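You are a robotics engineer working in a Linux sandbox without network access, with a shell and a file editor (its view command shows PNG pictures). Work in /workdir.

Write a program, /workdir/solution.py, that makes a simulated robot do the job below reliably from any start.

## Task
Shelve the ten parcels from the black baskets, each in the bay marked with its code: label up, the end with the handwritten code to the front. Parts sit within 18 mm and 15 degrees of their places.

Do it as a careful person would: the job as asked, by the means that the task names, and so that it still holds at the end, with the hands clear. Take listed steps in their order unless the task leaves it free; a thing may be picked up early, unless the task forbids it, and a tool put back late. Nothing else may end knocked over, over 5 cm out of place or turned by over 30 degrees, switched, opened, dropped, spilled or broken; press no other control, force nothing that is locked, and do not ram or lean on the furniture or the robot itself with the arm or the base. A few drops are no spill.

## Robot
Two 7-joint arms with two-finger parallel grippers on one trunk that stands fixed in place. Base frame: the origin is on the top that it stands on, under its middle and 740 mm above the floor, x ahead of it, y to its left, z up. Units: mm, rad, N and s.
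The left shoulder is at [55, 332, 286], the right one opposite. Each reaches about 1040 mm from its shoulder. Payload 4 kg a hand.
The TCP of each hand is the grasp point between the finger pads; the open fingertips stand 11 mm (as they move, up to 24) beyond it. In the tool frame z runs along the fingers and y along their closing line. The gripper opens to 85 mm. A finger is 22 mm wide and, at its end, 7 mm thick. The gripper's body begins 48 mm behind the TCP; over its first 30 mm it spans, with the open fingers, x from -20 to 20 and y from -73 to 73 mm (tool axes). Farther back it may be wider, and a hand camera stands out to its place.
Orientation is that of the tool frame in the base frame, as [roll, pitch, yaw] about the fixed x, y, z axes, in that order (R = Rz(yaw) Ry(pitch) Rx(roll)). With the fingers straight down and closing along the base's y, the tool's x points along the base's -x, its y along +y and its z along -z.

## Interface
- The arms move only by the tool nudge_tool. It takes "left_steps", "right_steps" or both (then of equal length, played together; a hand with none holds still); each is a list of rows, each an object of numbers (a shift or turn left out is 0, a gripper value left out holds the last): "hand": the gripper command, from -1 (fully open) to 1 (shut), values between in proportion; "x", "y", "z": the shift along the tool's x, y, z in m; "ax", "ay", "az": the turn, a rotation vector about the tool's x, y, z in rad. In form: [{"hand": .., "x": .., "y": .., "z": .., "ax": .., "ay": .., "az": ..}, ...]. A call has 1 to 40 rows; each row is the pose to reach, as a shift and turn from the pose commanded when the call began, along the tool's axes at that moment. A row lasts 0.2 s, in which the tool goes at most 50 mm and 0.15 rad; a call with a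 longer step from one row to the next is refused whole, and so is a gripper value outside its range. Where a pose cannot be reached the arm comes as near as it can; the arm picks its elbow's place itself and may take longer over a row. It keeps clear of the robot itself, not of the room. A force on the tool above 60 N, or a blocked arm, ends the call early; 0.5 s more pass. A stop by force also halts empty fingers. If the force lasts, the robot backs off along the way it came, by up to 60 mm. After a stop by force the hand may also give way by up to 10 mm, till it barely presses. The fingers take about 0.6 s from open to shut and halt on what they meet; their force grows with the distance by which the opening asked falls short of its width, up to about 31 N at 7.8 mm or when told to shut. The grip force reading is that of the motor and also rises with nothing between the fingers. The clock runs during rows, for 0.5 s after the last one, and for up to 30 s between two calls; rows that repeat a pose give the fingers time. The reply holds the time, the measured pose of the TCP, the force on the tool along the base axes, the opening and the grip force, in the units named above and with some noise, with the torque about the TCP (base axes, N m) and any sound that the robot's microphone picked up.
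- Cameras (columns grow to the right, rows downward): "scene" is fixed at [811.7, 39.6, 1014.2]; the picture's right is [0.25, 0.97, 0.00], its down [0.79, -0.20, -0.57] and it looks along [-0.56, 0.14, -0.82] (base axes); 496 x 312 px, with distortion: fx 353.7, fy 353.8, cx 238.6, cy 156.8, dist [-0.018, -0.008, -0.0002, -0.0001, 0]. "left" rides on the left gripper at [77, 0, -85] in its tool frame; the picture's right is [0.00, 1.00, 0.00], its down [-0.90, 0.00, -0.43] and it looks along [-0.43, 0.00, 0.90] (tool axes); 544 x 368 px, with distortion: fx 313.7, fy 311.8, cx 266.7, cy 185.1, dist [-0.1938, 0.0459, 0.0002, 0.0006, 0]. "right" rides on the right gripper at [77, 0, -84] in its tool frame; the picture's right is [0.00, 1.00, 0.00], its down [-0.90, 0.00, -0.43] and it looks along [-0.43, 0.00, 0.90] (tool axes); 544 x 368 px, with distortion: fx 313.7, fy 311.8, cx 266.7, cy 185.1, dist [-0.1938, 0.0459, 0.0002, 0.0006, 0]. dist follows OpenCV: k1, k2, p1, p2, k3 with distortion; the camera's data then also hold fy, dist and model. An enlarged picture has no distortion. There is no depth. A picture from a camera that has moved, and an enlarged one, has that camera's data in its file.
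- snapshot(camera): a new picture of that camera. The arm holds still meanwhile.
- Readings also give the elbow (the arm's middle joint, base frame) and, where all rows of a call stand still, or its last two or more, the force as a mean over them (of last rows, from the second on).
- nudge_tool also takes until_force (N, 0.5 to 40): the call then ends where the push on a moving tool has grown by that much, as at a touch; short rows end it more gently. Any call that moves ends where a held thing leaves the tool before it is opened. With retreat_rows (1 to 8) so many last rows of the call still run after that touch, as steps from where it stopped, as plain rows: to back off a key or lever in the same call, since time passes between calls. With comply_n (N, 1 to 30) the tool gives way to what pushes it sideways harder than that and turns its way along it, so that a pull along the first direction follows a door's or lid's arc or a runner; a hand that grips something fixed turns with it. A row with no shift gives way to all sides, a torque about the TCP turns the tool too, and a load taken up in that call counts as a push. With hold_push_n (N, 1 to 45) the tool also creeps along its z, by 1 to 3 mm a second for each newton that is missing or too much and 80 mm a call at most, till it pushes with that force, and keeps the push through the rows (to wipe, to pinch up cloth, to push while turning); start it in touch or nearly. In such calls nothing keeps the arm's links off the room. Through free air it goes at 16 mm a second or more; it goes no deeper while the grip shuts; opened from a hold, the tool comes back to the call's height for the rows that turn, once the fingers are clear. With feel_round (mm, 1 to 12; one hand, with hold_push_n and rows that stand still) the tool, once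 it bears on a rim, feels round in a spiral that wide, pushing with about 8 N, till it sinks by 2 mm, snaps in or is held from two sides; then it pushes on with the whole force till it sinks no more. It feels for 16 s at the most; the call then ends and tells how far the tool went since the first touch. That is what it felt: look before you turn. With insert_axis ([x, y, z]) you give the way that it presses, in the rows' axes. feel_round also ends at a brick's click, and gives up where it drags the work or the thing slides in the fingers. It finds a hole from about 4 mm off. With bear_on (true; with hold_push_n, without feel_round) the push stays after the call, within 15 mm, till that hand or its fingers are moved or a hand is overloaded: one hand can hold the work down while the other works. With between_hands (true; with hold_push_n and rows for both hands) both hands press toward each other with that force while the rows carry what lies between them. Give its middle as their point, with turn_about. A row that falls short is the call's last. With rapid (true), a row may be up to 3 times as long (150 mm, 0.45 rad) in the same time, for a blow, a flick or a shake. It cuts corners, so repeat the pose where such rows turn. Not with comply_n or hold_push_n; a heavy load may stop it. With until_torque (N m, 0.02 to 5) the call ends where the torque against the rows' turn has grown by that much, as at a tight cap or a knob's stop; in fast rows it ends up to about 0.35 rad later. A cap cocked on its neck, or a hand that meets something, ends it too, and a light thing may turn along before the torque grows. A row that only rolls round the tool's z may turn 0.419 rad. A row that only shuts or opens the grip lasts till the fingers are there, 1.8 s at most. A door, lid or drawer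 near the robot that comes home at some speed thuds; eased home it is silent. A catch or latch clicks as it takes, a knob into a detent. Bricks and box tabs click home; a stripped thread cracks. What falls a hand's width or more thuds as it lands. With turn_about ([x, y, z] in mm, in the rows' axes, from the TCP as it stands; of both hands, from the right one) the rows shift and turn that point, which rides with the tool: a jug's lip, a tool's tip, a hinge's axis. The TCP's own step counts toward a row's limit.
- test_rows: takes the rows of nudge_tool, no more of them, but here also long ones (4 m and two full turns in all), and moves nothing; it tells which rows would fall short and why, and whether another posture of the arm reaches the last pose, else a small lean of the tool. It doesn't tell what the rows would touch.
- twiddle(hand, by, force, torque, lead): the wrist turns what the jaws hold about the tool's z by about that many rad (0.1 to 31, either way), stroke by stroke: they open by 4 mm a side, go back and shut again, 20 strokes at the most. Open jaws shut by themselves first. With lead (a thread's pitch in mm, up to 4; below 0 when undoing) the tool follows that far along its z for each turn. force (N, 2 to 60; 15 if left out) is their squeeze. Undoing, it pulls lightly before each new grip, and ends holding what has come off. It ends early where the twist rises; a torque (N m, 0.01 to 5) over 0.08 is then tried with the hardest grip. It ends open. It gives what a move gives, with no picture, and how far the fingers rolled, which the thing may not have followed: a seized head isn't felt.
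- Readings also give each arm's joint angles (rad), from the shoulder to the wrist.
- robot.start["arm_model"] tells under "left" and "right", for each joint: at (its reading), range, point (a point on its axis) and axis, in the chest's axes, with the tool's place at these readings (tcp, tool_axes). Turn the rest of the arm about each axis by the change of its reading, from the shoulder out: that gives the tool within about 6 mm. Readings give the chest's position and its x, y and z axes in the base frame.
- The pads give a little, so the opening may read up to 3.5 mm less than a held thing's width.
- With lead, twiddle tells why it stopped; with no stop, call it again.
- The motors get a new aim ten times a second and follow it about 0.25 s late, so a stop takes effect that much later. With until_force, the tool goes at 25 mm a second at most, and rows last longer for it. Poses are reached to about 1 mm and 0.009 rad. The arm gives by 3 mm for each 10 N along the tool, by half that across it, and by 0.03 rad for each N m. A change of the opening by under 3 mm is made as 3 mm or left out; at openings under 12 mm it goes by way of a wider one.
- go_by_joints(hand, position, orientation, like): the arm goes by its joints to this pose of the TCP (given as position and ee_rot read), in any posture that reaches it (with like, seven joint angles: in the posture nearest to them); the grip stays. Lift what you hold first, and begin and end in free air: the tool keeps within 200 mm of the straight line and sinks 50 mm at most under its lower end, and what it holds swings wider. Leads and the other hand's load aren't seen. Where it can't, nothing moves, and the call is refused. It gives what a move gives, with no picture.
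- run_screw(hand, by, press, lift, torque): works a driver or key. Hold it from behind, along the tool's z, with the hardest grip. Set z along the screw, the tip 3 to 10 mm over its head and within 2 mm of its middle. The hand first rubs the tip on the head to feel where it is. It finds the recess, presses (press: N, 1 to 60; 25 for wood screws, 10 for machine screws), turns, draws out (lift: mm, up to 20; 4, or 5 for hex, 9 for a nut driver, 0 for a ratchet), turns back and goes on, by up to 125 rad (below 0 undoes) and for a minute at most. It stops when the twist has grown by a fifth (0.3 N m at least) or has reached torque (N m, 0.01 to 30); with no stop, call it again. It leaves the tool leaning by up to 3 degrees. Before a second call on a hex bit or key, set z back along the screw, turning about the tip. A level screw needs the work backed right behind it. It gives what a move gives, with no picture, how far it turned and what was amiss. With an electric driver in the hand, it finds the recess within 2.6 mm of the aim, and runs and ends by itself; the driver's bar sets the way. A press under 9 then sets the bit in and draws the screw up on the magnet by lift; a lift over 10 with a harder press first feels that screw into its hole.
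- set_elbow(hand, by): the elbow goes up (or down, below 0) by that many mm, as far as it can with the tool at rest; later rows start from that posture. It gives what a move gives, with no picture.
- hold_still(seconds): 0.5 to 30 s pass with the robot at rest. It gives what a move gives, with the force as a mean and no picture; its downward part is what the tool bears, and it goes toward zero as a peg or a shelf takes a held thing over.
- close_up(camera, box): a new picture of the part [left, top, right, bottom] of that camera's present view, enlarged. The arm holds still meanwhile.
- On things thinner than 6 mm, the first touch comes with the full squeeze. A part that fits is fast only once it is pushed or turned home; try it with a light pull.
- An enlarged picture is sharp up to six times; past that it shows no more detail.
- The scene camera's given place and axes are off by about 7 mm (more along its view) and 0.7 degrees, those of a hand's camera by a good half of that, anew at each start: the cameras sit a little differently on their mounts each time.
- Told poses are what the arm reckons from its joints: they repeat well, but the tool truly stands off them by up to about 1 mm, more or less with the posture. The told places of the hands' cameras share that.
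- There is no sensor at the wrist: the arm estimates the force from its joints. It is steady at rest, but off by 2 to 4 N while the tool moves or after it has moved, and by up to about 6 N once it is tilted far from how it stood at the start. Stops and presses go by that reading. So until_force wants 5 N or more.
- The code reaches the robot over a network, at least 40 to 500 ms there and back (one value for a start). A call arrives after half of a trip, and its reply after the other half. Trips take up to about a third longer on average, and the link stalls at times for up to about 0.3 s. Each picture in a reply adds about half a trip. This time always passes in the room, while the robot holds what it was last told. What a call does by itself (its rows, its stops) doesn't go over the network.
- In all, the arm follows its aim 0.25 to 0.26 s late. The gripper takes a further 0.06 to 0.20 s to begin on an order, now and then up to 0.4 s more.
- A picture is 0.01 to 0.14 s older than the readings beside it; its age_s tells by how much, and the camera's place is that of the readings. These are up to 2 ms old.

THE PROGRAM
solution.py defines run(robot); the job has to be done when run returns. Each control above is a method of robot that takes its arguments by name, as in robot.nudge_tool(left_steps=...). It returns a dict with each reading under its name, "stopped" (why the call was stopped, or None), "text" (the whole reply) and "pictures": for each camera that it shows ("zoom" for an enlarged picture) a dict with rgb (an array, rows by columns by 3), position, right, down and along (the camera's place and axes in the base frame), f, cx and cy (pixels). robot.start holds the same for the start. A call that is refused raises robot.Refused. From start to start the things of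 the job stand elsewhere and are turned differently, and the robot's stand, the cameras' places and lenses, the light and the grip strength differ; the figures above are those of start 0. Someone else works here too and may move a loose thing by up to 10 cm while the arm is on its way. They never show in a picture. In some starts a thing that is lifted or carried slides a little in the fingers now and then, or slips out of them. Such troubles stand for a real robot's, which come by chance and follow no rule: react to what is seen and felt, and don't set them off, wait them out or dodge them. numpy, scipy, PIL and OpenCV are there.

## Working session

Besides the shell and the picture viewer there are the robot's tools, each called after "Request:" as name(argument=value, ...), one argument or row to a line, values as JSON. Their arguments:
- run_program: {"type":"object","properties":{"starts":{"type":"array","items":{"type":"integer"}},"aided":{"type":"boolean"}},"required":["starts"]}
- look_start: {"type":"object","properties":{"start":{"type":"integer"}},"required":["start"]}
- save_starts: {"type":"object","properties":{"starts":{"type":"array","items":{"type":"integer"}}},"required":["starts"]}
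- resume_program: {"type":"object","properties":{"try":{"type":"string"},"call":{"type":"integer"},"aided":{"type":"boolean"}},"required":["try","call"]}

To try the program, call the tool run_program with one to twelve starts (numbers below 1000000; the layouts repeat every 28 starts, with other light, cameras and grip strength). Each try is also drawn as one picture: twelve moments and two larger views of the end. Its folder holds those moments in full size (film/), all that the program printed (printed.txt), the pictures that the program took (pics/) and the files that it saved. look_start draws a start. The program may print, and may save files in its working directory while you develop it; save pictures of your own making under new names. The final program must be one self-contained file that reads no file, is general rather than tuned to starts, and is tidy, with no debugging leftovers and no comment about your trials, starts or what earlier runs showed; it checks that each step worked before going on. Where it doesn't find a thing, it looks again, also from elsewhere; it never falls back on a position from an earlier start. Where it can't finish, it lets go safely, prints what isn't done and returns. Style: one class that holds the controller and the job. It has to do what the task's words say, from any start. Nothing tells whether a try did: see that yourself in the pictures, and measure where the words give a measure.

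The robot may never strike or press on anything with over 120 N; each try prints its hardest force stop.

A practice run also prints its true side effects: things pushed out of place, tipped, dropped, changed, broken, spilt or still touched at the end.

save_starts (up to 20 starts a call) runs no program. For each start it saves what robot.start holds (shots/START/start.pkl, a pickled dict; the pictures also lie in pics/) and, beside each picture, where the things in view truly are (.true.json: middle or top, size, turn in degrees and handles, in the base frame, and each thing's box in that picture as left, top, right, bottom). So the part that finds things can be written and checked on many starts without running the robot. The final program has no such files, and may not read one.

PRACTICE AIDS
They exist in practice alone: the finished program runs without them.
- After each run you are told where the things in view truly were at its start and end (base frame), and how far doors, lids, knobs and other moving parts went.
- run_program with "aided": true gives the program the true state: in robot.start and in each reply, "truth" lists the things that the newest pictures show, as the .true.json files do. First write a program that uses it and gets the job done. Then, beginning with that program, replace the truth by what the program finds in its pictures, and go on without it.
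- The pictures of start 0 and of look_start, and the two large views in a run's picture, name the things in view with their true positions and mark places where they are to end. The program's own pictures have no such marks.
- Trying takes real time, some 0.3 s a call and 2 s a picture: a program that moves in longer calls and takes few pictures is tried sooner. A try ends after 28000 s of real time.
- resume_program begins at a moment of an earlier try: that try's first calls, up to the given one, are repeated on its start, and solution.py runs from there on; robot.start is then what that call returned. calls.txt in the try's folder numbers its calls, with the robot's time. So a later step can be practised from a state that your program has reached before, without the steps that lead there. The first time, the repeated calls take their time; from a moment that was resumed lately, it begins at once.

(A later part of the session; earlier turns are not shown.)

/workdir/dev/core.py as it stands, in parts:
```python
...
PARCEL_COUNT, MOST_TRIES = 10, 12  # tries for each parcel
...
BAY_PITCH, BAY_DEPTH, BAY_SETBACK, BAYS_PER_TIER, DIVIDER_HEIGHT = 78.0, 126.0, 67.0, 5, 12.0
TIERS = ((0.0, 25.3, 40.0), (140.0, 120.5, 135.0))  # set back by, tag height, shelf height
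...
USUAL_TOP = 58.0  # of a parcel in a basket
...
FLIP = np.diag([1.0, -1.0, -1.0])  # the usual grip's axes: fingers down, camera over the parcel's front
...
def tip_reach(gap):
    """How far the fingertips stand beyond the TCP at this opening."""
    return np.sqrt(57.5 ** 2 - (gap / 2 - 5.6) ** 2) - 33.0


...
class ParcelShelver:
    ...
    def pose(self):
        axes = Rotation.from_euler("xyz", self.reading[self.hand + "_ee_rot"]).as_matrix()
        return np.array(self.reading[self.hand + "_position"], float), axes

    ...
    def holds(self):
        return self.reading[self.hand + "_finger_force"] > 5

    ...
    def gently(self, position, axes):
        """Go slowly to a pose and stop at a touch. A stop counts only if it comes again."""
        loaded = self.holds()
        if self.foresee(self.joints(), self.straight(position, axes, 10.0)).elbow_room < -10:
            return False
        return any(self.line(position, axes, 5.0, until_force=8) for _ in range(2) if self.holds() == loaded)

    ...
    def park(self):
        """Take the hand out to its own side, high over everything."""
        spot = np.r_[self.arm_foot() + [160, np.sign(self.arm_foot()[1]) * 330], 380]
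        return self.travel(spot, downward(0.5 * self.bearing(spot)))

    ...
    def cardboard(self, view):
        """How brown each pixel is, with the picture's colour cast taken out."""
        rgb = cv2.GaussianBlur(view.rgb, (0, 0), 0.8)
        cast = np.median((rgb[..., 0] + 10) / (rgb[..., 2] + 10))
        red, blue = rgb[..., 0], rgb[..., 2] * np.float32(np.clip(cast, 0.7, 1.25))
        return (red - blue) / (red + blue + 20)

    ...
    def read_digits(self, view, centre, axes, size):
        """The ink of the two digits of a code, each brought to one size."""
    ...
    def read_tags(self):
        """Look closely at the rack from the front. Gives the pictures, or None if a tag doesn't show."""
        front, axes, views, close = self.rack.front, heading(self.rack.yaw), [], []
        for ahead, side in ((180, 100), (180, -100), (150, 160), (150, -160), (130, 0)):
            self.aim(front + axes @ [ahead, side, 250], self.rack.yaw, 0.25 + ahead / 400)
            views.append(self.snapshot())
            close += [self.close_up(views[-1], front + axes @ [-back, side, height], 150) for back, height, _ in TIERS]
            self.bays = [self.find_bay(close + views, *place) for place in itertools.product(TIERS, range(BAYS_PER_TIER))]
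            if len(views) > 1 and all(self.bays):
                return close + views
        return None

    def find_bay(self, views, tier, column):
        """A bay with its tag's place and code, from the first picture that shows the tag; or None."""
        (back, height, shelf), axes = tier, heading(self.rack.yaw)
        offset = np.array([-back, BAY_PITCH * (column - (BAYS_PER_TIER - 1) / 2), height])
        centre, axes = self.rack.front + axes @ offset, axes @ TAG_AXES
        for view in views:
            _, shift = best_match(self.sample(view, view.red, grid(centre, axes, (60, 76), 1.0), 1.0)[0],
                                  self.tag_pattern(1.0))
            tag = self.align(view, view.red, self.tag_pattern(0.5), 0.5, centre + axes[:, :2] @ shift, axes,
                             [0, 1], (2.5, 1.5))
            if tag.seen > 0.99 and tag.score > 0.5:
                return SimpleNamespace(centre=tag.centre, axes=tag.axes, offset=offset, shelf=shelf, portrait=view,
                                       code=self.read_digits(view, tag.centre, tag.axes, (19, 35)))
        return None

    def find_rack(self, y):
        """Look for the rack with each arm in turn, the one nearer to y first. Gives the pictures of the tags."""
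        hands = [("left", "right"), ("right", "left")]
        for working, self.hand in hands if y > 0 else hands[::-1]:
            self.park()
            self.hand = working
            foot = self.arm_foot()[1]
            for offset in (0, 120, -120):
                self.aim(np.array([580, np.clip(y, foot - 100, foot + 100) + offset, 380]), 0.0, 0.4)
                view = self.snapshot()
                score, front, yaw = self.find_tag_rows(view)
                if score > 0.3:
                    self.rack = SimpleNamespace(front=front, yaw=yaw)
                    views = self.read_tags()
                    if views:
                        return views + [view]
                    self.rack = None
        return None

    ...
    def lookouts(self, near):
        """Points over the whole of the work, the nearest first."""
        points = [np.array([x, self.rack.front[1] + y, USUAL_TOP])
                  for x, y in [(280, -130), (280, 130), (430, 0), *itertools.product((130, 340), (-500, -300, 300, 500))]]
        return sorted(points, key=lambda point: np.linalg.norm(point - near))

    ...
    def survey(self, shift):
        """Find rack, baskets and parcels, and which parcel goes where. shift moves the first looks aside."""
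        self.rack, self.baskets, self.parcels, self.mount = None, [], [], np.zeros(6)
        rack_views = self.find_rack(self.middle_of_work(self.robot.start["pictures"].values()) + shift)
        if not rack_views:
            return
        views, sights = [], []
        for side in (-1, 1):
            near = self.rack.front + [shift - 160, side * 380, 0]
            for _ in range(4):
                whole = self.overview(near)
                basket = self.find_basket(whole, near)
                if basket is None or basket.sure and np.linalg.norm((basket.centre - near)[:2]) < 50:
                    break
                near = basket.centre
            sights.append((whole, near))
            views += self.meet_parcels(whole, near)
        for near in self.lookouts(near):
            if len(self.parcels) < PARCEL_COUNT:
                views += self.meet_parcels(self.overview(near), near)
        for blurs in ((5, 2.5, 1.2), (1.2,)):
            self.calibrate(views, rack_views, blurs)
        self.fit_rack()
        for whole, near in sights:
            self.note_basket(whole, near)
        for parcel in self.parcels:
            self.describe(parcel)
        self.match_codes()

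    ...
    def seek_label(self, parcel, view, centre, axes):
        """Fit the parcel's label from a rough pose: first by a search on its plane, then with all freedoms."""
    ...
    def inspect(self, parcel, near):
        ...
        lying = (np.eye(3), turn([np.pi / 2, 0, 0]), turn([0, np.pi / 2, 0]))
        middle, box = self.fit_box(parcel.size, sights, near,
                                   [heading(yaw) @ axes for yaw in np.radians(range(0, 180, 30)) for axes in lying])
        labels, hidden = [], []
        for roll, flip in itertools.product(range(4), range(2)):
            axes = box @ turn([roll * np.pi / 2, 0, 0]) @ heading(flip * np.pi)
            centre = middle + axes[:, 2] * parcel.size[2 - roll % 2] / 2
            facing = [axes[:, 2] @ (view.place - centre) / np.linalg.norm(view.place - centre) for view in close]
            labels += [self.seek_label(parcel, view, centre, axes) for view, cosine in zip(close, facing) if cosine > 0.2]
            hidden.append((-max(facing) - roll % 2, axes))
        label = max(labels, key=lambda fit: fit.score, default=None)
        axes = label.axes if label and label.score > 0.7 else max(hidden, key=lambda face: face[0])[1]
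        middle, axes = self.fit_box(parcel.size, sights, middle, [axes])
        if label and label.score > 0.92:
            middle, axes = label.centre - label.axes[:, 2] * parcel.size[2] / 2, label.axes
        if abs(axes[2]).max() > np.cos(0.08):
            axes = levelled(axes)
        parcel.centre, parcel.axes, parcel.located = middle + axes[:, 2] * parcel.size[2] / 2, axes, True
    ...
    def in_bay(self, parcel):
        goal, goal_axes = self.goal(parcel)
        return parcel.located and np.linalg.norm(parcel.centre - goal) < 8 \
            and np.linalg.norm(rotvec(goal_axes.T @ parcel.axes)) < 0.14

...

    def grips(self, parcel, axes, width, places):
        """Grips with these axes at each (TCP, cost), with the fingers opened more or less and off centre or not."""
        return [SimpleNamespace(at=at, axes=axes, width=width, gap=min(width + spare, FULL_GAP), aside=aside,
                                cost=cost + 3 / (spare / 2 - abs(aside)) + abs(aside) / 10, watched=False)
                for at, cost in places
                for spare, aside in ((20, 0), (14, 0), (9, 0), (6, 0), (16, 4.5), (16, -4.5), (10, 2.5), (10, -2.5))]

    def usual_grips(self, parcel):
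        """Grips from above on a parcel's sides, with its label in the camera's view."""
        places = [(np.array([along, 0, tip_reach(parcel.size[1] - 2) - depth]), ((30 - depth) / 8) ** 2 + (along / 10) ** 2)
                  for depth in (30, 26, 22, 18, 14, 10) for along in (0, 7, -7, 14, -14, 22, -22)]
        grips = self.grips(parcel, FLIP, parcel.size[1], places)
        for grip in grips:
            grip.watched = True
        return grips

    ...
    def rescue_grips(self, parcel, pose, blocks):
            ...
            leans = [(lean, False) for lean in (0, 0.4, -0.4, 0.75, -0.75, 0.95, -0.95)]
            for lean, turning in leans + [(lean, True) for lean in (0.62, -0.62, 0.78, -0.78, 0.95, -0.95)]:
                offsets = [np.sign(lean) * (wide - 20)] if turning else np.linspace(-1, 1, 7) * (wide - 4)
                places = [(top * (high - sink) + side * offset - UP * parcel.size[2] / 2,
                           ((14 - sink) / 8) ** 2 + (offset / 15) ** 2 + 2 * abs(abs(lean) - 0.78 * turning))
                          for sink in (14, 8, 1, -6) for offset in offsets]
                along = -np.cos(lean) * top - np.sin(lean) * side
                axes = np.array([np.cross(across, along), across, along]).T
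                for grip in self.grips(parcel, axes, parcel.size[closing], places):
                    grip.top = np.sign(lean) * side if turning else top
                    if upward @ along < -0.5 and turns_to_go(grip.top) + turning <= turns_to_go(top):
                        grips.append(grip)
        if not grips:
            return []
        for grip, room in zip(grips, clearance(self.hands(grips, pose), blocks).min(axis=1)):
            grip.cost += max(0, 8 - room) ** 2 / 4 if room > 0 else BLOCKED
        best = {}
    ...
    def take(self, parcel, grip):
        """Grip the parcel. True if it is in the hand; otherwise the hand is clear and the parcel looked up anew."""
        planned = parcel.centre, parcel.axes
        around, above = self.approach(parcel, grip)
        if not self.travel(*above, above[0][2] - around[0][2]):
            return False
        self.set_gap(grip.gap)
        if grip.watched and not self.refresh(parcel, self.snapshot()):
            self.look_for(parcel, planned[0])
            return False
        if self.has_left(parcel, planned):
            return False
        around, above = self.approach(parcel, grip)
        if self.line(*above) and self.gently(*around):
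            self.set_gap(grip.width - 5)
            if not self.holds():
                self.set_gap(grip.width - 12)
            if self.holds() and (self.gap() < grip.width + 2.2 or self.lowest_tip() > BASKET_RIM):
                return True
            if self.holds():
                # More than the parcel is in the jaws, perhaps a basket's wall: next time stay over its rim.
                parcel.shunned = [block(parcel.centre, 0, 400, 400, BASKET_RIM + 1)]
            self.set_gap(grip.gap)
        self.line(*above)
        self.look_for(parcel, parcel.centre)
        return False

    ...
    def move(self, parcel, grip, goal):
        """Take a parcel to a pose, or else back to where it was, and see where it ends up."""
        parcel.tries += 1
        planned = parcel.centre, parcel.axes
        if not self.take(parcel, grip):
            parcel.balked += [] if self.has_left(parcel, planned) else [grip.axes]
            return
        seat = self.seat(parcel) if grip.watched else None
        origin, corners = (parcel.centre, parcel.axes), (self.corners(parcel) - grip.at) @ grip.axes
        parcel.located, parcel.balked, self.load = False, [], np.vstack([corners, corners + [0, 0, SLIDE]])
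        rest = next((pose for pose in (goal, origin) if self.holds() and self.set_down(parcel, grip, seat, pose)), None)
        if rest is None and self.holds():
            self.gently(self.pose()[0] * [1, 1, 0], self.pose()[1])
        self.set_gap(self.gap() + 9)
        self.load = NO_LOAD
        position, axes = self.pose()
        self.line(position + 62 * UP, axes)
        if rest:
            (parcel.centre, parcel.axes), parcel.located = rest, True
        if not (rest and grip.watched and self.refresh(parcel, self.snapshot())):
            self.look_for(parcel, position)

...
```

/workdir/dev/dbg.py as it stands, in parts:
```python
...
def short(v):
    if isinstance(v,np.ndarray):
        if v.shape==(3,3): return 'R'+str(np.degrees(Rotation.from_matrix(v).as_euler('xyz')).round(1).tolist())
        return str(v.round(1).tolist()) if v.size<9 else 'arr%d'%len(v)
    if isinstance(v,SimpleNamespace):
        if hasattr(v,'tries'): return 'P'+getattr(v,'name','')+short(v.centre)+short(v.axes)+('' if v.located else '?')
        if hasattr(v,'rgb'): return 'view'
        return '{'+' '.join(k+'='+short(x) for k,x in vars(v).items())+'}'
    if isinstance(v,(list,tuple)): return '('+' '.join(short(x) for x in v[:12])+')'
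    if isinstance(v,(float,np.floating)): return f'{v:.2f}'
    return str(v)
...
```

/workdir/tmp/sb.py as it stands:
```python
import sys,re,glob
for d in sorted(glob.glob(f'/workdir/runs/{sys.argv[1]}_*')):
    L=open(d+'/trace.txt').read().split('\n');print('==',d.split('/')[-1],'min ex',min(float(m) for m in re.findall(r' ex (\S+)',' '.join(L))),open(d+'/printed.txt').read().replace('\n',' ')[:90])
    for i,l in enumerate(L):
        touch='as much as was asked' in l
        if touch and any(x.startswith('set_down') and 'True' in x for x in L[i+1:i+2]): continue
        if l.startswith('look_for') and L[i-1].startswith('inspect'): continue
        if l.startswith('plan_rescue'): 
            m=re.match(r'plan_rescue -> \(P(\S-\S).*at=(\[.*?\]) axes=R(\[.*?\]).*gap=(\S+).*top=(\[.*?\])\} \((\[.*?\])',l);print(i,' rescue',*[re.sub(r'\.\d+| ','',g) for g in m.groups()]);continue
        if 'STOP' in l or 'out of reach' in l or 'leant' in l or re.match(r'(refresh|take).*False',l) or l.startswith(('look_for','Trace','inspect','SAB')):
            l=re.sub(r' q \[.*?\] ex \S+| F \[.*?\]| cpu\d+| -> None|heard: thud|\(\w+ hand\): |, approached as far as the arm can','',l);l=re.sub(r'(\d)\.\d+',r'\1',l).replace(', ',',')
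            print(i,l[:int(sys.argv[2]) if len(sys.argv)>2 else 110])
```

Request:
run_program(
  starts=[36,40,41,42,43,44,45,46,47,48,49,50],
  aided=false,
)

```text
start 36: the program ran to its end; ended at 436 s after 248 calls; force stops 0; side effects: none; picture: runs/022_start36/film.png
truly, at the start (base frame, mm): coded parcel middle [405.0, -134.0, 35.0], turned 93.0 degrees; coded parcel middle [406.0, -41.0, 28.0], turned -92.0 degrees; coded parcel middle [290.0, -93.0, 39.0], turned -176.0 degrees; coded parcel middle [178.0, -140.0, 32.0], turned -85.0 degrees; coded parcel middle [175.0, -47.0, 27.0], turned 89.0 degrees; coded parcel middle [346.0, 578.0, 37.0], turned -80.0 degrees; coded parcel middle [336.0, 671.0, 33.0], turned 94.0 degrees; coded parcel middle [225.0, 607.0, 30.0], turned 11.0 degrees; coded parcel middle [118.0, 548.0, 36.0], turned 101.0 degrees; coded parcel middle [105.0, 640.0, 26.0], turned -86.0 degrees; sorting basket middle [290.0, -91.0, 17.0], turned 91.0 degrees; sorting basket middle [225.0, 609.0, 17.0], turned 98.0 degrees
truly, at the end (base frame, mm): coded parcel middle [216.0, 250.0, 166.0], turned 89.0 degrees; coded parcel middle [358.0, 406.0, 64.0], turned 91.0 degrees; coded parcel middle [356.0, 173.0, 75.0], turned 90.0 degrees; coded parcel middle [217.0, 94.0, 163.0], turned 90.0 degrees; coded parcel middle [356.0, 250.0, 63.0], turned 91.0 degrees; coded parcel middle [216.0, 406.0, 168.0], turned 90.0 degrees; coded parcel middle [358.0, 94.0, 69.0], turned 89.0 degrees; coded parcel middle [216.0, 172.0, 161.0], turned 91.0 degrees; coded parcel middle [358.0, 329.0, 72.0], turned 90.0 degrees; coded parcel middle [217.0, 328.0, 157.0], turned 90.0 degrees; sorting basket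 middle [225.0, 609.0, 17.0], turned 98.0 degrees; label feeder middle [194.0, -925.0, 38.0], turned 90.0 degrees
tries 12

start 40: the program ran to its end; ended at 428 s after 219 calls; force stops 0; side effects: none; picture: runs/022_start40/film.png
truly, at the start (base frame, mm): coded parcel middle [374.0, -139.0, 35.0], turned 89.0 degrees; coded parcel middle [382.0, -47.0, 28.0], turned -96.0 degrees; coded parcel middle [262.0, -90.0, 39.0], turned 180.0 degrees; coded parcel middle [147.0, -128.0, 32.0], turned -89.0 degrees; coded parcel middle [151.0, -35.0, 27.0], turned 85.0 degrees; coded parcel middle [314.0, 565.0, 37.0], turned -104.0 degrees; coded parcel middle [342.0, 654.0, 33.0], turned 70.0 degrees; coded parcel middle [215.0, 640.0, 30.0], turned -13.0 degrees; coded parcel middle [93.0, 630.0, 36.0], turned 77.0 degrees; coded parcel middle [118.0, 719.0, 26.0], turned -110.0 degrees; sorting basket middle [262.0, -88.0, 17.0], turned 87.0 degrees; sorting basket middle [216.0, 642.0, 17.0], turned 74.0 degrees
truly, at the end (base frame, mm): coded parcel middle [215.0, 250.0, 166.0], turned 88.0 degrees; coded parcel middle [359.0, 405.0, 64.0], turned 91.0 degrees; coded parcel middle [357.0, 171.0, 75.0], turned 89.0 degrees; coded parcel middle [219.0, 94.0, 163.0], turned 89.0 degrees; coded parcel middle [356.0, 249.0, 63.0], turned 91.0 degrees; coded parcel middle [218.0, 406.0, 168.0], turned 90.0 degrees; coded parcel middle [358.0, 94.0, 69.0], turned 88.0 degrees; coded parcel middle [217.0, 172.0, 161.0], turned 91.0 degrees; coded parcel middle [358.0, 327.0, 72.0], turned 89.0 degrees; coded parcel middle [219.0, 327.0, 157.0], turned 89.0 degrees; sorting basket middle [216.0, 642.0, 17.0], turned 74.0 degrees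; label feeder middle [194.0, -925.0, 38.0], turned 90.0 degrees
tries 10

start 41: the program ran to its end; ended at 477 s after 230 calls; force stops 0; side effects: none; picture: runs/022_start41/film.png
truly, at the start (base frame, mm): coded parcel middle [374.0, -180.0, 35.0], turned 82.0 degrees; coded parcel middle [393.0, -88.0, 28.0], turned -103.0 degrees; coded parcel middle [269.0, -118.0, 39.0], turned 173.0 degrees; coded parcel middle [150.0, -143.0, 32.0], turned -96.0 degrees; coded parcel middle [165.0, -52.0, 27.0], turned 78.0 degrees; coded parcel middle [343.0, 562.0, 37.0], turned -87.0 degrees; coded parcel middle [344.0, 655.0, 33.0], turned 87.0 degrees; coded parcel middle [215.0, 598.0, 30.0], turned 176.0 degrees; coded parcel middle [113.0, 560.0, 36.0], turned 94.0 degrees; coded parcel middle [111.0, 653.0, 26.0], turned -93.0 degrees; sorting basket middle [269.0, -116.0, 17.0], turned 80.0 degrees; sorting basket middle [226.0, 607.0, 17.0], turned 91.0 degrees
truly, at the end (base frame, mm): coded parcel middle [217.0, 250.0, 166.0], turned 90.0 degrees; coded parcel middle [359.0, 406.0, 64.0], turned 91.0 degrees; coded parcel middle [358.0, 172.0, 75.0], turned 90.0 degrees; coded parcel middle [219.0, 95.0, 163.0], turned 88.0 degrees; coded parcel middle [354.0, 250.0, 63.0], turned 90.0 degrees; coded parcel middle [216.0, 406.0, 168.0], turned 89.0 degrees; coded parcel middle [357.0, 94.0, 69.0], turned 88.0 degrees; coded parcel middle [215.0, 172.0, 161.0], turned 90.0 degrees; coded parcel middle [358.0, 328.0, 72.0], turned 90.0 degrees; coded parcel middle [217.0, 329.0, 157.0], turned 88.0 degrees; sorting basket middle [226.0, 607.0, 17.0], turned 91.0 degrees; label feeder middle [194.0, -925.0, 38.0], turned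 90.0 degrees
tries 11

start 42: the program ran to its end; ended at 382 s after 214 calls; force stops 0; side effects: none; picture: runs/022_start42/film.png
truly, at the start (base frame, mm): coded parcel middle [366.0, -814.0, 35.0], turned 77.0 degrees; coded parcel middle [394.0, -725.0, 28.0], turned -108.0 degrees; coded parcel middle [268.0, -743.0, 39.0], turned 168.0 degrees; coded parcel middle [147.0, -757.0, 32.0], turned -101.0 degrees; coded parcel middle [170.0, -667.0, 27.0], turned 73.0 degrees; coded parcel middle [380.0, 24.0, 37.0], turned -77.0 degrees; coded parcel middle [364.0, 115.0, 33.0], turned 97.0 degrees; coded parcel middle [258.0, 45.0, 30.0], turned 14.0 degrees; coded parcel middle [155.0, -21.0, 36.0], turned 104.0 degrees; coded parcel middle [135.0, 70.0, 26.0], turned -83.0 degrees; sorting basket middle [268.0, -741.0, 17.0], turned 75.0 degrees; sorting basket middle [257.0, 47.0, 17.0], turned 101.0 degrees
truly, at the end (base frame, mm): coded parcel middle [217.0, -349.0, 166.0], turned 89.0 degrees; coded parcel middle [359.0, -195.0, 64.0], turned 91.0 degrees; coded parcel middle [357.0, -429.0, 75.0], turned 89.0 degrees; coded parcel middle [219.0, -506.0, 163.0], turned 89.0 degrees; coded parcel middle [357.0, -351.0, 63.0], turned 91.0 degrees; coded parcel middle [218.0, -194.0, 168.0], turned 89.0 degrees; coded parcel middle [359.0, -507.0, 69.0], turned 88.0 degrees; coded parcel middle [215.0, -429.0, 161.0], turned 91.0 degrees; coded parcel middle [359.0, -273.0, 72.0], turned 89.0 degrees; coded parcel middle [218.0, -273.0, 157.0], turned 89.0 degrees; sorting basket middle [268.0, -741.0, 17.0], turned 75.0 degrees
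tries 10

start 43: the program ran to its end; ended at 492 s after 245 calls; force stops 0; side effects: none; picture: runs/022_start43/film.png
truly, at the start (base frame, mm): coded parcel middle [324.0, -741.0, 35.0], turned 93.0 degrees; coded parcel middle [327.0, -636.0, 28.0], turned -94.0 degrees; coded parcel middle [209.0, -700.0, 39.0], turned -176.0 degrees; coded parcel middle [97.0, -748.0, 32.0], turned -85.0 degrees; coded parcel middle [94.0, -655.0, 27.0], turned 89.0 degrees; coded parcel middle [379.0, -40.0, 37.0], turned -87.0 degrees; coded parcel middle [354.0, 63.0, 33.0], turned -72.0 degrees; coded parcel middle [262.0, 2.0, 30.0], turned 4.0 degrees; coded parcel middle [149.0, -45.0, 36.0], turned 94.0 degrees; coded parcel middle [146.0, 48.0, 26.0], turned -93.0 degrees; sorting basket middle [262.0, 4.0, 17.0], turned 91.0 degrees
truly, at the end (base frame, mm): coded parcel middle [216.0, -350.0, 166.0], turned 88.0 degrees; coded parcel middle [358.0, -194.0, 64.0], turned 91.0 degrees; coded parcel middle [356.0, -428.0, 75.0], turned 90.0 degrees; coded parcel middle [220.0, -506.0, 163.0], turned 88.0 degrees; coded parcel middle [356.0, -350.0, 63.0], turned 92.0 degrees; coded parcel middle [219.0, -194.0, 168.0], turned 90.0 degrees; coded parcel middle [359.0, -506.0, 69.0], turned 88.0 degrees; coded parcel middle [217.0, -428.0, 161.0], turned 91.0 degrees; coded parcel middle [358.0, -272.0, 72.0], turned 90.0 degrees; coded parcel middle [218.0, -272.0, 157.0], turned 90.0 degrees; sorting basket middle [209.0, -698.0, 17.0], turned 91.0 degrees
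tries 12

start 44: the program ran to its end; ended at 455 s after 217 calls; force stops 0; side effects: none; picture: runs/022_start44/film.png
truly, at the start (base frame, mm): coded parcel middle [381.0, -141.0, 35.0], turned 91.0 degrees; coded parcel middle [385.0, -48.0, 28.0], turned -94.0 degrees; coded parcel middle [267.0, -96.0, 39.0], turned -178.0 degrees; coded parcel middle [137.0, -135.0, 32.0], turned 169.0 degrees; coded parcel middle [154.0, -46.0, 27.0], turned 87.0 degrees; coded parcel middle [301.0, 544.0, 37.0], turned -104.0 degrees; coded parcel middle [329.0, 633.0, 33.0], turned 70.0 degrees; coded parcel middle [203.0, 620.0, 30.0], turned -13.0 degrees; coded parcel middle [81.0, 609.0, 36.0], turned 77.0 degrees; coded parcel middle [106.0, 699.0, 26.0], turned -110.0 degrees; sorting basket middle [267.0, -94.0, 17.0], turned 89.0 degrees; sorting basket middle [203.0, 622.0, 17.0], turned 74.0 degrees
truly, at the end (base frame, mm): coded parcel middle [215.0, 250.0, 166.0], turned 88.0 degrees; coded parcel middle [357.0, 407.0, 64.0], turned 92.0 degrees; coded parcel middle [357.0, 172.0, 75.0], turned 90.0 degrees; coded parcel middle [219.0, 94.0, 163.0], turned 89.0 degrees; coded parcel middle [354.0, 250.0, 63.0], turned 91.0 degrees; coded parcel middle [216.0, 406.0, 168.0], turned 90.0 degrees; coded parcel middle [358.0, 94.0, 69.0], turned 88.0 degrees; coded parcel middle [217.0, 172.0, 161.0], turned 92.0 degrees; coded parcel middle [357.0, 328.0, 72.0], turned 90.0 degrees; coded parcel middle [218.0, 328.0, 157.0], turned 88.0 degrees; sorting basket middle [203.0, 622.0, 17.0], turned 74.0 degrees; label feeder middle [194.0, -925.0, 38.0], turned 90.0 degrees
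tries 10

start 45: the program ran to its end; ended at 363 s after 216 calls; force stops 0; side effects: none; picture: runs/022_start45/film.png
truly, at the start (base frame, mm): coded parcel middle [279.0, -784.0, 35.0], turned 82.0 degrees; coded parcel middle [280.0, -691.0, 28.0], turned 163.0 degrees; coded parcel middle [174.0, -722.0, 39.0], turned 173.0 degrees; coded parcel middle [55.0, -747.0, 32.0], turned -96.0 degrees; coded parcel middle [70.0, -656.0, 27.0], turned 78.0 degrees; coded parcel middle [414.0, -34.0, 37.0], turned -89.0 degrees; coded parcel middle [391.0, 71.0, 33.0], turned 88.0 degrees; coded parcel middle [282.0, 29.0, 30.0], turned 174.0 degrees; coded parcel middle [184.0, -27.0, 36.0], turned 92.0 degrees; coded parcel middle [186.0, 66.0, 26.0], turned -95.0 degrees; sorting basket middle [175.0, -720.0, 17.0], turned 80.0 degrees; sorting basket middle [300.0, 16.0, 17.0], turned 89.0 degrees
truly, at the end (base frame, mm): coded parcel middle [215.0, -351.0, 166.0], turned 89.0 degrees; coded parcel middle [358.0, -194.0, 64.0], turned 91.0 degrees; coded parcel middle [357.0, -428.0, 75.0], turned 90.0 degrees; coded parcel middle [218.0, -506.0, 163.0], turned 89.0 degrees; coded parcel middle [356.0, -351.0, 63.0], turned 91.0 degrees; coded parcel middle [217.0, -194.0, 168.0], turned 89.0 degrees; coded parcel middle [358.0, -506.0, 69.0], turned 88.0 degrees; coded parcel middle [216.0, -429.0, 161.0], turned 91.0 degrees; coded parcel middle [357.0, -273.0, 72.0], turned 90.0 degrees; coded parcel middle [219.0, -272.0, 157.0], turned 89.0 degrees; sorting basket middle [175.0, -720.0, 17.0], turned 80.0 degrees
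tries 10

start 46: the program ran to its end; ended at 420 s after 220 calls; force stops 0; side effects: none; picture: runs/022_start46/film.png
truly, at the start (base frame, mm): coded parcel middle [342.0, -665.0, 35.0], turned 102.0 degrees; coded parcel middle [329.0, -573.0, 28.0], turned -83.0 degrees; coded parcel middle [222.0, -642.0, 39.0], turned -167.0 degrees; coded parcel middle [119.0, -706.0, 32.0], turned -76.0 degrees; coded parcel middle [114.0, -610.0, 27.0], turned 102.0 degrees; coded parcel middle [424.0, 100.0, 37.0], turned -87.0 degrees; coded parcel middle [424.0, 193.0, 33.0], turned 87.0 degrees; coded parcel middle [307.0, 143.0, 30.0], turned 4.0 degrees; coded parcel middle [194.0, 97.0, 36.0], turned 94.0 degrees; coded parcel middle [191.0, 190.0, 26.0], turned -93.0 degrees; sorting basket middle [307.0, 145.0, 17.0], turned 91.0 degrees; sorting basket middle [222.0, -640.0, 17.0], turned 100.0 degrees
truly, at the end (base frame, mm): coded parcel middle [215.0, -249.0, 166.0], turned 89.0 degrees; coded parcel middle [358.0, -94.0, 64.0], turned 91.0 degrees; coded parcel middle [356.0, -328.0, 75.0], turned 90.0 degrees; coded parcel middle [219.0, -406.0, 163.0], turned 89.0 degrees; coded parcel middle [355.0, -250.0, 63.0], turned 91.0 degrees; coded parcel middle [217.0, -94.0, 168.0], turned 90.0 degrees; coded parcel middle [357.0, -406.0, 69.0], turned 89.0 degrees; coded parcel middle [215.0, -327.0, 161.0], turned 92.0 degrees; coded parcel middle [357.0, -172.0, 72.0], turned 90.0 degrees; coded parcel middle [218.0, -171.0, 157.0], turned 88.0 degrees; sorting basket middle [222.0, -640.0, 17.0], turned 100.0 degrees
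tries 10

start 47: the program ran to its end; ended at 394 s after 223 calls; force stops 0; side effects: none; picture: runs/022_start47/film.png
truly, at the start (base frame, mm): coded parcel middle [390.0, -707.0, 35.0], turned 93.0 degrees; coded parcel middle [391.0, -614.0, 28.0], turned -92.0 degrees; coded parcel middle [275.0, -666.0, 39.0], turned -176.0 degrees; coded parcel middle [190.0, -718.0, 32.0], turned 166.0 degrees; coded parcel middle [160.0, -620.0, 27.0], turned 89.0 degrees; coded parcel middle [382.0, 15.0, 37.0], turned -88.0 degrees; coded parcel middle [384.0, 108.0, 33.0], turned 86.0 degrees; coded parcel middle [266.0, 60.0, 30.0], turned 3.0 degrees; coded parcel middle [152.0, 16.0, 36.0], turned 93.0 degrees; coded parcel middle [151.0, 109.0, 26.0], turned -94.0 degrees; sorting basket middle [266.0, 62.0, 17.0], turned 90.0 degrees; sorting basket middle [275.0, -664.0, 17.0], turned 91.0 degrees
truly, at the end (base frame, mm): coded parcel middle [216.0, -301.0, 166.0], turned 89.0 degrees; coded parcel middle [358.0, -144.0, 64.0], turned 91.0 degrees; coded parcel middle [356.0, -378.0, 75.0], turned 90.0 degrees; coded parcel middle [219.0, -456.0, 163.0], turned 89.0 degrees; coded parcel middle [356.0, -300.0, 63.0], turned 91.0 degrees; coded parcel middle [217.0, -145.0, 168.0], turned 90.0 degrees; coded parcel middle [358.0, -456.0, 69.0], turned 88.0 degrees; coded parcel middle [216.0, -378.0, 161.0], turned 92.0 degrees; coded parcel middle [357.0, -223.0, 72.0], turned 90.0 degrees; coded parcel middle [217.0, -223.0, 157.0], turned 88.0 degrees; sorting basket middle [275.0, -664.0, 17.0], turned 91.0 degrees
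tries 11

start 48: the program ran to its end; ended at 434 s after 230 calls; force stops 0; side effects: none; picture: runs/022_start48/film.png
truly, at the start (base frame, mm): coded parcel middle [314.0, -637.0, 35.0], turned 95.0 degrees; coded parcel middle [311.0, -544.0, 28.0], turned -90.0 degrees; coded parcel middle [197.0, -601.0, 39.0], turned -174.0 degrees; coded parcel middle [87.0, -652.0, 32.0], turned -83.0 degrees; coded parcel middle [81.0, -559.0, 27.0], turned 91.0 degrees; coded parcel middle [385.0, 59.0, 37.0], turned -91.0 degrees; coded parcel middle [391.0, 151.0, 33.0], turned 83.0 degrees; coded parcel middle [271.0, 109.0, 30.0], turned 0.0 degrees; coded parcel middle [155.0, 71.0, 36.0], turned 90.0 degrees; coded parcel middle [158.0, 164.0, 26.0], turned -97.0 degrees; sorting basket middle [197.0, -599.0, 17.0], turned 93.0 degrees; sorting basket middle [271.0, 111.0, 17.0], turned 87.0 degrees
truly, at the end (base frame, mm): coded parcel middle [216.0, -250.0, 166.0], turned 89.0 degrees; coded parcel middle [357.0, -94.0, 64.0], turned 91.0 degrees; coded parcel middle [357.0, -328.0, 75.0], turned 89.0 degrees; coded parcel middle [218.0, -406.0, 163.0], turned 89.0 degrees; coded parcel middle [355.0, -250.0, 63.0], turned 91.0 degrees; coded parcel middle [217.0, -94.0, 168.0], turned 90.0 degrees; coded parcel middle [359.0, -406.0, 69.0], turned 88.0 degrees; coded parcel middle [216.0, -328.0, 161.0], turned 91.0 degrees; coded parcel middle [358.0, -172.0, 72.0], turned 90.0 degrees; coded parcel middle [218.0, -172.0, 157.0], turned 88.0 degrees; sorting basket middle [197.0, -599.0, 17.0], turned 93.0 degrees
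tries 10

start 49: the program ran to its end; ended at 499 s after 273 calls; force stops 0; side effects: none; picture: runs/022_start49/film.png
truly, at the start (base frame, mm): coded parcel middle [341.0, -777.0, 35.0], turned 90.0 degrees; coded parcel middle [347.0, -684.0, 28.0], turned -95.0 degrees; coded parcel middle [229.0, -730.0, 39.0], turned -179.0 degrees; coded parcel middle [114.0, -771.0, 32.0], turned -88.0 degrees; coded parcel middle [116.0, -678.0, 27.0], turned 86.0 degrees; coded parcel middle [371.0, -6.0, 37.0], turned -86.0 degrees; coded parcel middle [371.0, 87.0, 33.0], turned 88.0 degrees; coded parcel middle [254.0, 35.0, 30.0], turned 5.0 degrees; coded parcel middle [142.0, -13.0, 36.0], turned 95.0 degrees; coded parcel middle [138.0, 80.0, 26.0], turned -92.0 degrees; sorting basket middle [229.0, -728.0, 17.0], turned 88.0 degrees; sorting basket middle [254.0, 37.0, 17.0], turned 92.0 degrees
truly, at the end (base frame, mm): coded parcel middle [217.0, -350.0, 166.0], turned 89.0 degrees; coded parcel middle [358.0, -193.0, 64.0], turned 92.0 degrees; coded parcel middle [358.0, -428.0, 75.0], turned 90.0 degrees; coded parcel middle [219.0, -507.0, 163.0], turned 90.0 degrees; coded parcel middle [356.0, -350.0, 63.0], turned 90.0 degrees; coded parcel middle [218.0, -194.0, 168.0], turned 90.0 degrees; coded parcel middle [361.0, -506.0, 69.0], turned 89.0 degrees; coded parcel middle [218.0, -428.0, 161.0], turned 92.0 degrees; coded parcel middle [358.0, -271.0, 72.0], turned 90.0 degrees; coded parcel middle [218.0, -273.0, 157.0], turned 89.0 degrees; sorting basket middle [229.0, -728.0, 17.0], turned 88.0 degrees
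tries 13

start 50: the program ran to its end; ended at 373 s after 219 calls; force stops 0; side effects: none; picture: runs/022_start50/film.png
truly, at the start (base frame, mm): coded parcel middle [315.0, -746.0, 35.0], turned 88.0 degrees; coded parcel middle [325.0, -653.0, 28.0], turned -97.0 degrees; coded parcel middle [204.0, -694.0, 39.0], turned 179.0 degrees; coded parcel middle [72.0, -747.0, 32.0], turned 83.0 degrees; coded parcel middle [94.0, -638.0, 27.0], turned 84.0 degrees; coded parcel middle [377.0, -27.0, 37.0], turned -96.0 degrees; coded parcel middle [357.0, 68.0, 33.0], turned 1.0 degrees; coded parcel middle [268.0, 33.0, 30.0], turned -5.0 degrees; coded parcel middle [149.0, 5.0, 36.0], turned 85.0 degrees; coded parcel middle [153.0, 102.0, 26.0], turned -22.0 degrees; sorting basket middle [204.0, -692.0, 17.0], turned 86.0 degrees; sorting basket middle [268.0, 35.0, 17.0], turned 82.0 degrees
truly, at the end (base frame, mm): coded parcel middle [215.0, -350.0, 166.0], turned 88.0 degrees; coded parcel middle [359.0, -193.0, 64.0], turned 91.0 degrees; coded parcel middle [356.0, -428.0, 75.0], turned 90.0 degrees; coded parcel middle [218.0, -506.0, 163.0], turned 89.0 degrees; coded parcel middle [355.0, -350.0, 63.0], turned 91.0 degrees; coded parcel middle [216.0, -194.0, 168.0], turned 89.0 degrees; coded parcel middle [359.0, -506.0, 69.0], turned 89.0 degrees; coded parcel middle [215.0, -428.0, 161.0], turned 92.0 degrees; coded parcel middle [358.0, -271.0, 72.0], turned 90.0 degrees; coded parcel middle [217.0, -272.0, 157.0], turned 89.0 degrees; sorting basket middle [204.0, -692.0, 17.0], turned 86.0 degrees
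tries 11
```

```bash
cd /workdir && python3 tmp/sb.py 022 130 | cut -c1-200
```

```text
== 022_start36 min ex -94.1 tries 12 
82   #57 t83 nudge n23 [224,541,226] gap 44 0 STOP in row 10 the held thing left the tool 
91 look_for P4-2[222,600,54]R[0,0,-80]
132   #90 t154 nudge n26 [174,-47,156] gap 45 0 STOP in row 5 the held thing left the tool
140 look_for P7-3[175,-47,47]R[0,0,-3]
== 022_start40 min ex -57.0 tries 10 
== 022_start41 min ex -52.0 tries 11 
224   #154 t313 nudge n23 [112,559,164] gap 47 0 STOP in row 5 the held thing left the tool
232 look_for P7-4[112,560,68]R[0,0,5]
== 022_start42 min ex -68.1 tries 10 
== 022_start43 min ex -55.1 tries 12 
177   #122 t239 nudge n23 [148,-45,202] gap 48 0 STOP in row 6 the held thing left the tool
185 look_for P7-4[151,-39,66]R[0,0,7]
220   #151 t299 nudge n32 [145,48,208] gap 42 0 STOP in row 7 the held thing left the tool 
228 look_for P4-4[148,55,46]R[0,0,-175]
== 022_start44 min ex -55.9 tries 10 
== 022_start45 min ex -72.9 tries 10 
== 022_start46 min ex -56.2 tries 10 
== 022_start47 min ex -73.2 tries 11 
72 refresh P4-2[266,60,56]R[0,0,-89] -> False 
78 look_for P4-2[236,20,56]R[0,0,-89]
79 take P4-2[236,20,56]R[0,0,-89] -> False
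== 022_start48 min ex -58.0 tries 10 
162   #113 t206 set_e n0 [80,-558,109] gap 51 19  right hand out of reach: row 1
== 022_start49 min ex -62.9 tries 13 
78   #54 t82 nudge n24 [255,34,217] gap 44 0 STOP in row 7 the held thing left the tool 
87 look_for P4-2[257,35,57]R[0,0,-88]
264   #182 t323 nudge n32 [175,-82,221] gap 42 0 STOP in row 21 the held thing left the tool 
294 inspect P4-4[164,-31,65]R[4,28,100] 
344  rescue 4-4 [0,0,-14] [180,0,180] 66 [0,0,1] [254,37,48]
367 look_for P4-4[255,37,48]R[0,0,2]
== 022_start50 min ex -70.0 tries 11 
190 refresh P4-1[70,-745,60]R[0,0,-5] -> False 
195 look_for P4-1[89,-653,60]R[0,0,-4]
196 take P4-1[89,-653,60]R[0,0,-4] -> False
```

View /workdir/runs/022_start49/film.png

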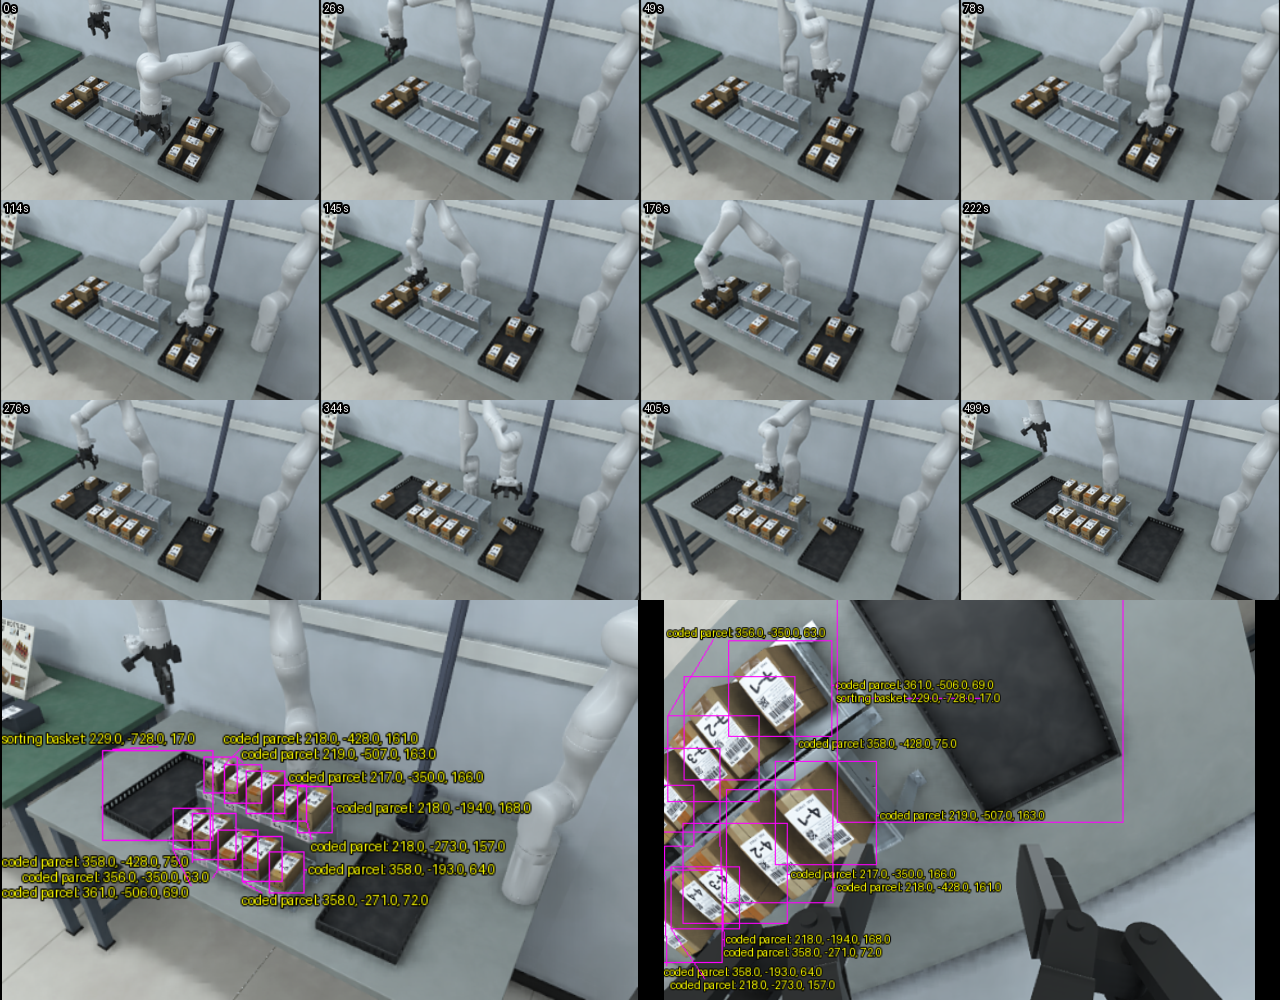

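```bash
cd /workdir && cat dev/sab_drop.py; for r in 019 020; do python3 tmp/sb.py $r 100 | grep -E "^==|SAB" | cut -c1-150; done; echo; for r in 013 014 015 016 021 022; do grep -h "held thing left" runs/${r}_*/trace.txt | sed -E 's/.*t[0-9]+ nudge n([0-9]+) .*row ([0-9]+).*/\2\/\1/' | tr '\n' ' '; echo " <- $r $(ls -d runs/${r}_* | wc -l) runs"; done
```

```text
def sabotage(job,spy):
    rng=np.random.default_rng(int(spy.start['pictures']['scene']['rgb'].sum())%100000)
    play=job.play;done=[]
    def p(poses,**o):
        n=sum(q.tries for q in job.parcels)
        if len(job.load) and job.holds() and len(poses)>14 and not o and n not in done:
            done.append(n)
            cur=[q for q in job.parcels if not q.located]
            if cur and cur[-1].tries==1 and rng.random()<0.5:
                k=int(rng.integers(7,min(len(poses)-3,17)))
                here,ha=job.pose();rows=[]
                for pos,ax in poses[:k+1]:
                    rows.append(dict(zip(("x","y","z","ax","ay","az"),map(float,[*(ha.T@(pos-here)/1000),*rotvec(ha.T@ax)]))))
                for r in rows[-2:]: r['hand']=float(1-2*(job.gap()+8)/FULL_GAP)
                job.command('nudge_tool',**{job.hand+'_steps':rows})
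                spy.note('SAB drop',cur[-1].name,'row',k,short(poses[k-1][0]));return False
        return play(poses,**o)
    job.play=p
== 019_start16 min ex -46.1 Not done: 1 of the 10 parcels are not in their bays. tries 24 
144 SAB drop 4-2 row 11 [205,527,228]
233 SAB drop 4-1 row 12 [164,-55,236]
323 SAB drop 7-4 row 10 [137,550,240]
366 SAB drop 4-4 row 13 [129,617,228]
484 SAB drop 4-3 row 14 [310,24,277]
== 020_start16 min ex -133.2 tries 22 
108 SAB drop 7-1 row 11 [335,515,233]
252 SAB drop 7-5 row 12 [377,69,124]
347 SAB drop 7-2 row 10 [276,-68,285]
392 SAB drop 4-3 row 13 [324,-5,298]
== 020_start20 min ex -96.0 tries 24 
91 SAB drop 4-2 row 10 [260,37,226]
169 SAB drop 7-1 row 11 [378,-28,170]
315 SAB drop 4-4 row 11 [165,119,223]
360 SAB drop 4-5 row 15 [338,18,242]
434 SAB drop 4-3 row 10 [301,-588,277]
== 020_start3 min ex -97.0 Not done: 2 of the 10 parcels are not in their bays. tries 21 
103 SAB drop 4-2 row 16 [259,-126,279]
194 SAB drop 4-2 row 12 [203,-494,260]
215 SAB drop 4-2 row 11 [349,-610,279]
289 SAB drop 4-2 row 16 [379,-198,172]
336 SAB drop 4-2 row 9 [166,205,286]
380 SAB drop 4-2 row 9 [175,93,288]
426 SAB drop 4-2 row 9 [260,-620,286]
449 SAB drop 4-2 row 14 [307,-529,285]
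642 SAB drop 4-2 row 12 [258,-647,140]
682 SAB drop 4-2 row 16 [265,-655,140]

6/31  <- 013 4 runs
6/29 5/25 12/27 6/24 6/31 5/28  <- 014 8 runs
5/31 5/24 6/29 6/25 5/32  <- 015 3 runs
8/29 6/32 4/31 5/31 5/31 9/24 7/32  <- 016 11 runs
5/30 8/30 14/26 5/31 7/30 21/32 9/21 12/20 18/32 6/26 9/28  <- 021 12 runs
10/23 5/26 5/23 6/23 7/32 7/24 21/32  <- 022 12 runsTraceback (most recent call last):
  File "/workdir/tmp/sb.py", line 9, in <module>
    m=re.match(r'plan_rescue -> \(P(\S-\S).*at=(\[.*?\]) axes=R(\[.*?\]).*gap=(\S+).*top=(\[.*?\])\} \((\[.*?\])',l);print(i,' rescue',*[re.sub(r'\.\d+| ','',g) for g in m.groups()]);continue
                                                                                                                                                                          ^^^^^^^^
AttributeError: 'NoneType' object has no attribute 'groups'
```

```bash
cd /workdir && cp dev/core.py dev/core_v3b.py && awk 'length>120{print FILENAME": "FNR": "length}' dev/core.py; python3 -m pyflakes dev/core.py 2>&1 | head; python3 - <<'E'
import re,ast
s=open('dev/core.py').read()
t=ast.parse(s)
names=[n.name for n in ast.walk(t) if isinstance(n,ast.FunctionDef)]+[x.id for n in t.body if isinstance(n,ast.Assign) for x in ast.walk(n.targets[0]) if isinstance(x,ast.Name)]
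print([n for n in names if len(re.findall(r'\b'+n+r'\b',s))<2])
for f in ast.walk(t):
    if isinstance(f,ast.FunctionDef):
        st={x.id for x in ast.walk(f) if isinstance(x,ast.Name) and isinstance(x.ctx,ast.Store)}|{a.arg for a in f.args.args}
        ld={x.id for x in ast.walk(f) if isinstance(x,ast.Name) and isinstance(x.ctx,ast.Load)}
        u=st-ld-{'_','self'}
        sh=st&{n.name for n in t.body if isinstance(n,ast.FunctionDef)}
        if u or sh: print(f.name,u,sh)
E
head -30 runs/022_start49/calls.txt | cut -c1-160; grep -n -i "left the tool" runs/022_start49/calls.txt | cut -c1-200; ls runs/022_start49
```

```text
dev/core.py: 592: 122
dev/core.py: 645: 122
dev/core.py: 895: 122
dev/core.py: 1022: 124
python3.13: No module named pyflakes
['__init__']
cardboard set() {'cast'}
grips {'parcel'} set()
1 6.3 s go_by_joints
2 11.7 s go_by_joints
3 11.8 s snapshot
4 16.9 s nudge_tool
5 17.0 s snapshot
6 17.1 s close_up
7 17.3 s close_up
8 19.6 s nudge_tool
9 19.7 s snapshot
10 19.8 s close_up
11 20.0 s close_up
12 25.5 s nudge_tool
13 25.6 s snapshot
14 29.9 s nudge_tool
15 30.0 s snapshot
16 30.2 s close_up
17 31.7 s nudge_tool
18 31.8 s snapshot
19 32.0 s close_up
20 34.7 s nudge_tool
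21 34.8 s snapshot
22 34.9 s close_up
23 36.5 s nudge_tool
24 36.6 s snapshot
25 36.7 s close_up
26 40.5 s nudge_tool
27 40.6 s snapshot
28 40.7 s close_up
29 41.9 s nudge_tool
30 48.6 s go_by_joints
calls.pkl
calls.txt
film
film.png
pics
printed.txt
solution.py
trace.txt
```

```bash
cd /workdir && python3 - <<'E'
s=open('dev/core.py').read()
def rep(a,b,n=1):
    global s
    assert s.count(a)==n,(a,s.count(a))
    s=s.replace(a,b)
rep('''        cast = np.median((rgb[..., 0] + 10) / (rgb[..., 2] + 10))
        red, blue = rgb[..., 0], rgb[..., 2] * np.float32(np.clip(cast, 0.7, 1.25))''',
'''        tint = np.median((rgb[..., 0] + 10) / (rgb[..., 2] + 10))
        red, blue = rgb[..., 0], rgb[..., 2] * np.float32(np.clip(tint, 0.7, 1.25))''')
rep('''            self.bays = [self.find_bay(close + views, *place) for place in itertools.product(TIERS, range(BAYS_PER_TIER))]
            if len(views) > 1 and all(self.bays):
                return close + views''',
'''            bays = [self.find_bay(close + views, tier, column) for tier in TIERS for column in range(BAYS_PER_TIER)]
            if len(views) > 1 and all(bays):
                self.bays = bays
                return close + views''')
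rep('''        points = [np.array([x, self.rack.front[1] + y, USUAL_TOP])
                  for x, y in [(280, -130), (280, 130), (430, 0), *itertools.product((130, 340), (-500, -300, 300, 500))]]
''','''        spots = [(280, -130), (280, 130), (430, 0), *itertools.product((130, 340), (-500, -300, 300, 500))]
        points = [np.array([x, self.rack.front[1] + y, USUAL_TOP]) for x, y in spots]
''')
rep('''            labels += [self.seek_label(parcel, view, centre, axes) for view, cosine in zip(close, facing) if cosine > 0.2]
''','''            labels += [self.seek_label(parcel, view, centre, axes) for view, cos in zip(close, facing) if cos > 0.2]
''')
rep('''        places = [(np.array([along, 0, tip_reach(parcel.size[1] - 2) - depth]), ((30 - depth) / 8) ** 2 + (along / 10) ** 2)
''','''        reach = tip_reach(parcel.size[1] - 2)
        places = [(np.array([along, 0, reach - depth]), ((30 - depth) / 8) ** 2 + (along / 10) ** 2)
''')
rep("def grips(self, parcel, axes, width, places):","def grips(self, axes, width, places):")
rep("self.grips(parcel, FLIP,","self.grips(FLIP,")
rep("self.grips(parcel, axes,","self.grips(axes,")
rep('''                return SimpleNamespace(centre=tag.centre, axes=tag.axes, offset=offset, shelf=shelf, portrait=view,
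                                       code=self.read_digits(view, tag.centre, tag.axes, (19, 35)))''',
'''                return SimpleNamespace(centre=tag.centre, axes=tag.axes, offset=offset, shelf=shelf, portrait=view,
                                       code=self.read_digits(view, tag.centre, tag.axes, (19, 35)),
                                       name=f"bay {column + 1} of tier {TIERS.index(tier) + 1}")''')
rep("self.rack, self.baskets, self.parcels, self.mount = None, [], [], np.zeros(6)","self.rack, self.bays, self.baskets, self.parcels, self.mount = None, [], [], [], np.zeros(6)")
rep('''        if rest is None and self.holds():
            self.gently(self.pose()[0] * [1, 1, 0], self.pose()[1])
''','''        if not self.holds():
            print(f"The parcel for {parcel.bay.name} slipped out of the fingers.")
        elif rest is None:
            self.gently(self.pose()[0] * [1, 1, 0], self.pose()[1])
''')
rep('''        self.park()
        undone = PARCEL_COUNT - sum(map(self.in_bay, self.parcels))
        if undone:
            print(f"Not done: {undone} of the {PARCEL_COUNT} parcels are not in their bays.")
''','''        self.park()
        self.report()

    def report(self):
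        if not self.bays:
            print("Not done: the rack was not found, so no parcel is shelved.")
        for bay in self.bays:
            if not any(parcel.bay is bay and self.in_bay(parcel) for parcel in self.parcels):
                print(f"Not done: the parcel for {bay.name} is not in its place.")
''')
open('dev/core.py','w').write(s)
E
awk 'length>120{print FILENAME": "FNR": "length}' dev/core.py; sed -i "s/getattr(v,'name','')/getattr(v,'name','')/" dev/dbg.py; cat dev/core.py dev/dbg.py > solution.py; python3 -c "import ast;ast.parse(open('solution.py').read())"; cat dev/replay.py
```

```text
import pickle,numpy as np
class Refused(Exception): pass
class End(Exception): pass
class Replay:
    Refused=Refused
    def __init__(s,run):
        s.start,s.calls=pickle.load(open(f'/workdir/runs/{run}/calls.pkl','rb'));s.i=0
    def __getattr__(s,name):
        def call(**kw):
            if s.i>=len(s.calls) or s.calls[s.i][0]!=name: raise End(f'{s.i} {name}')
            r=s.calls[s.i][2];s.i+=1
            if isinstance(r,tuple): raise Refused(*r)
            return r
        return call
```

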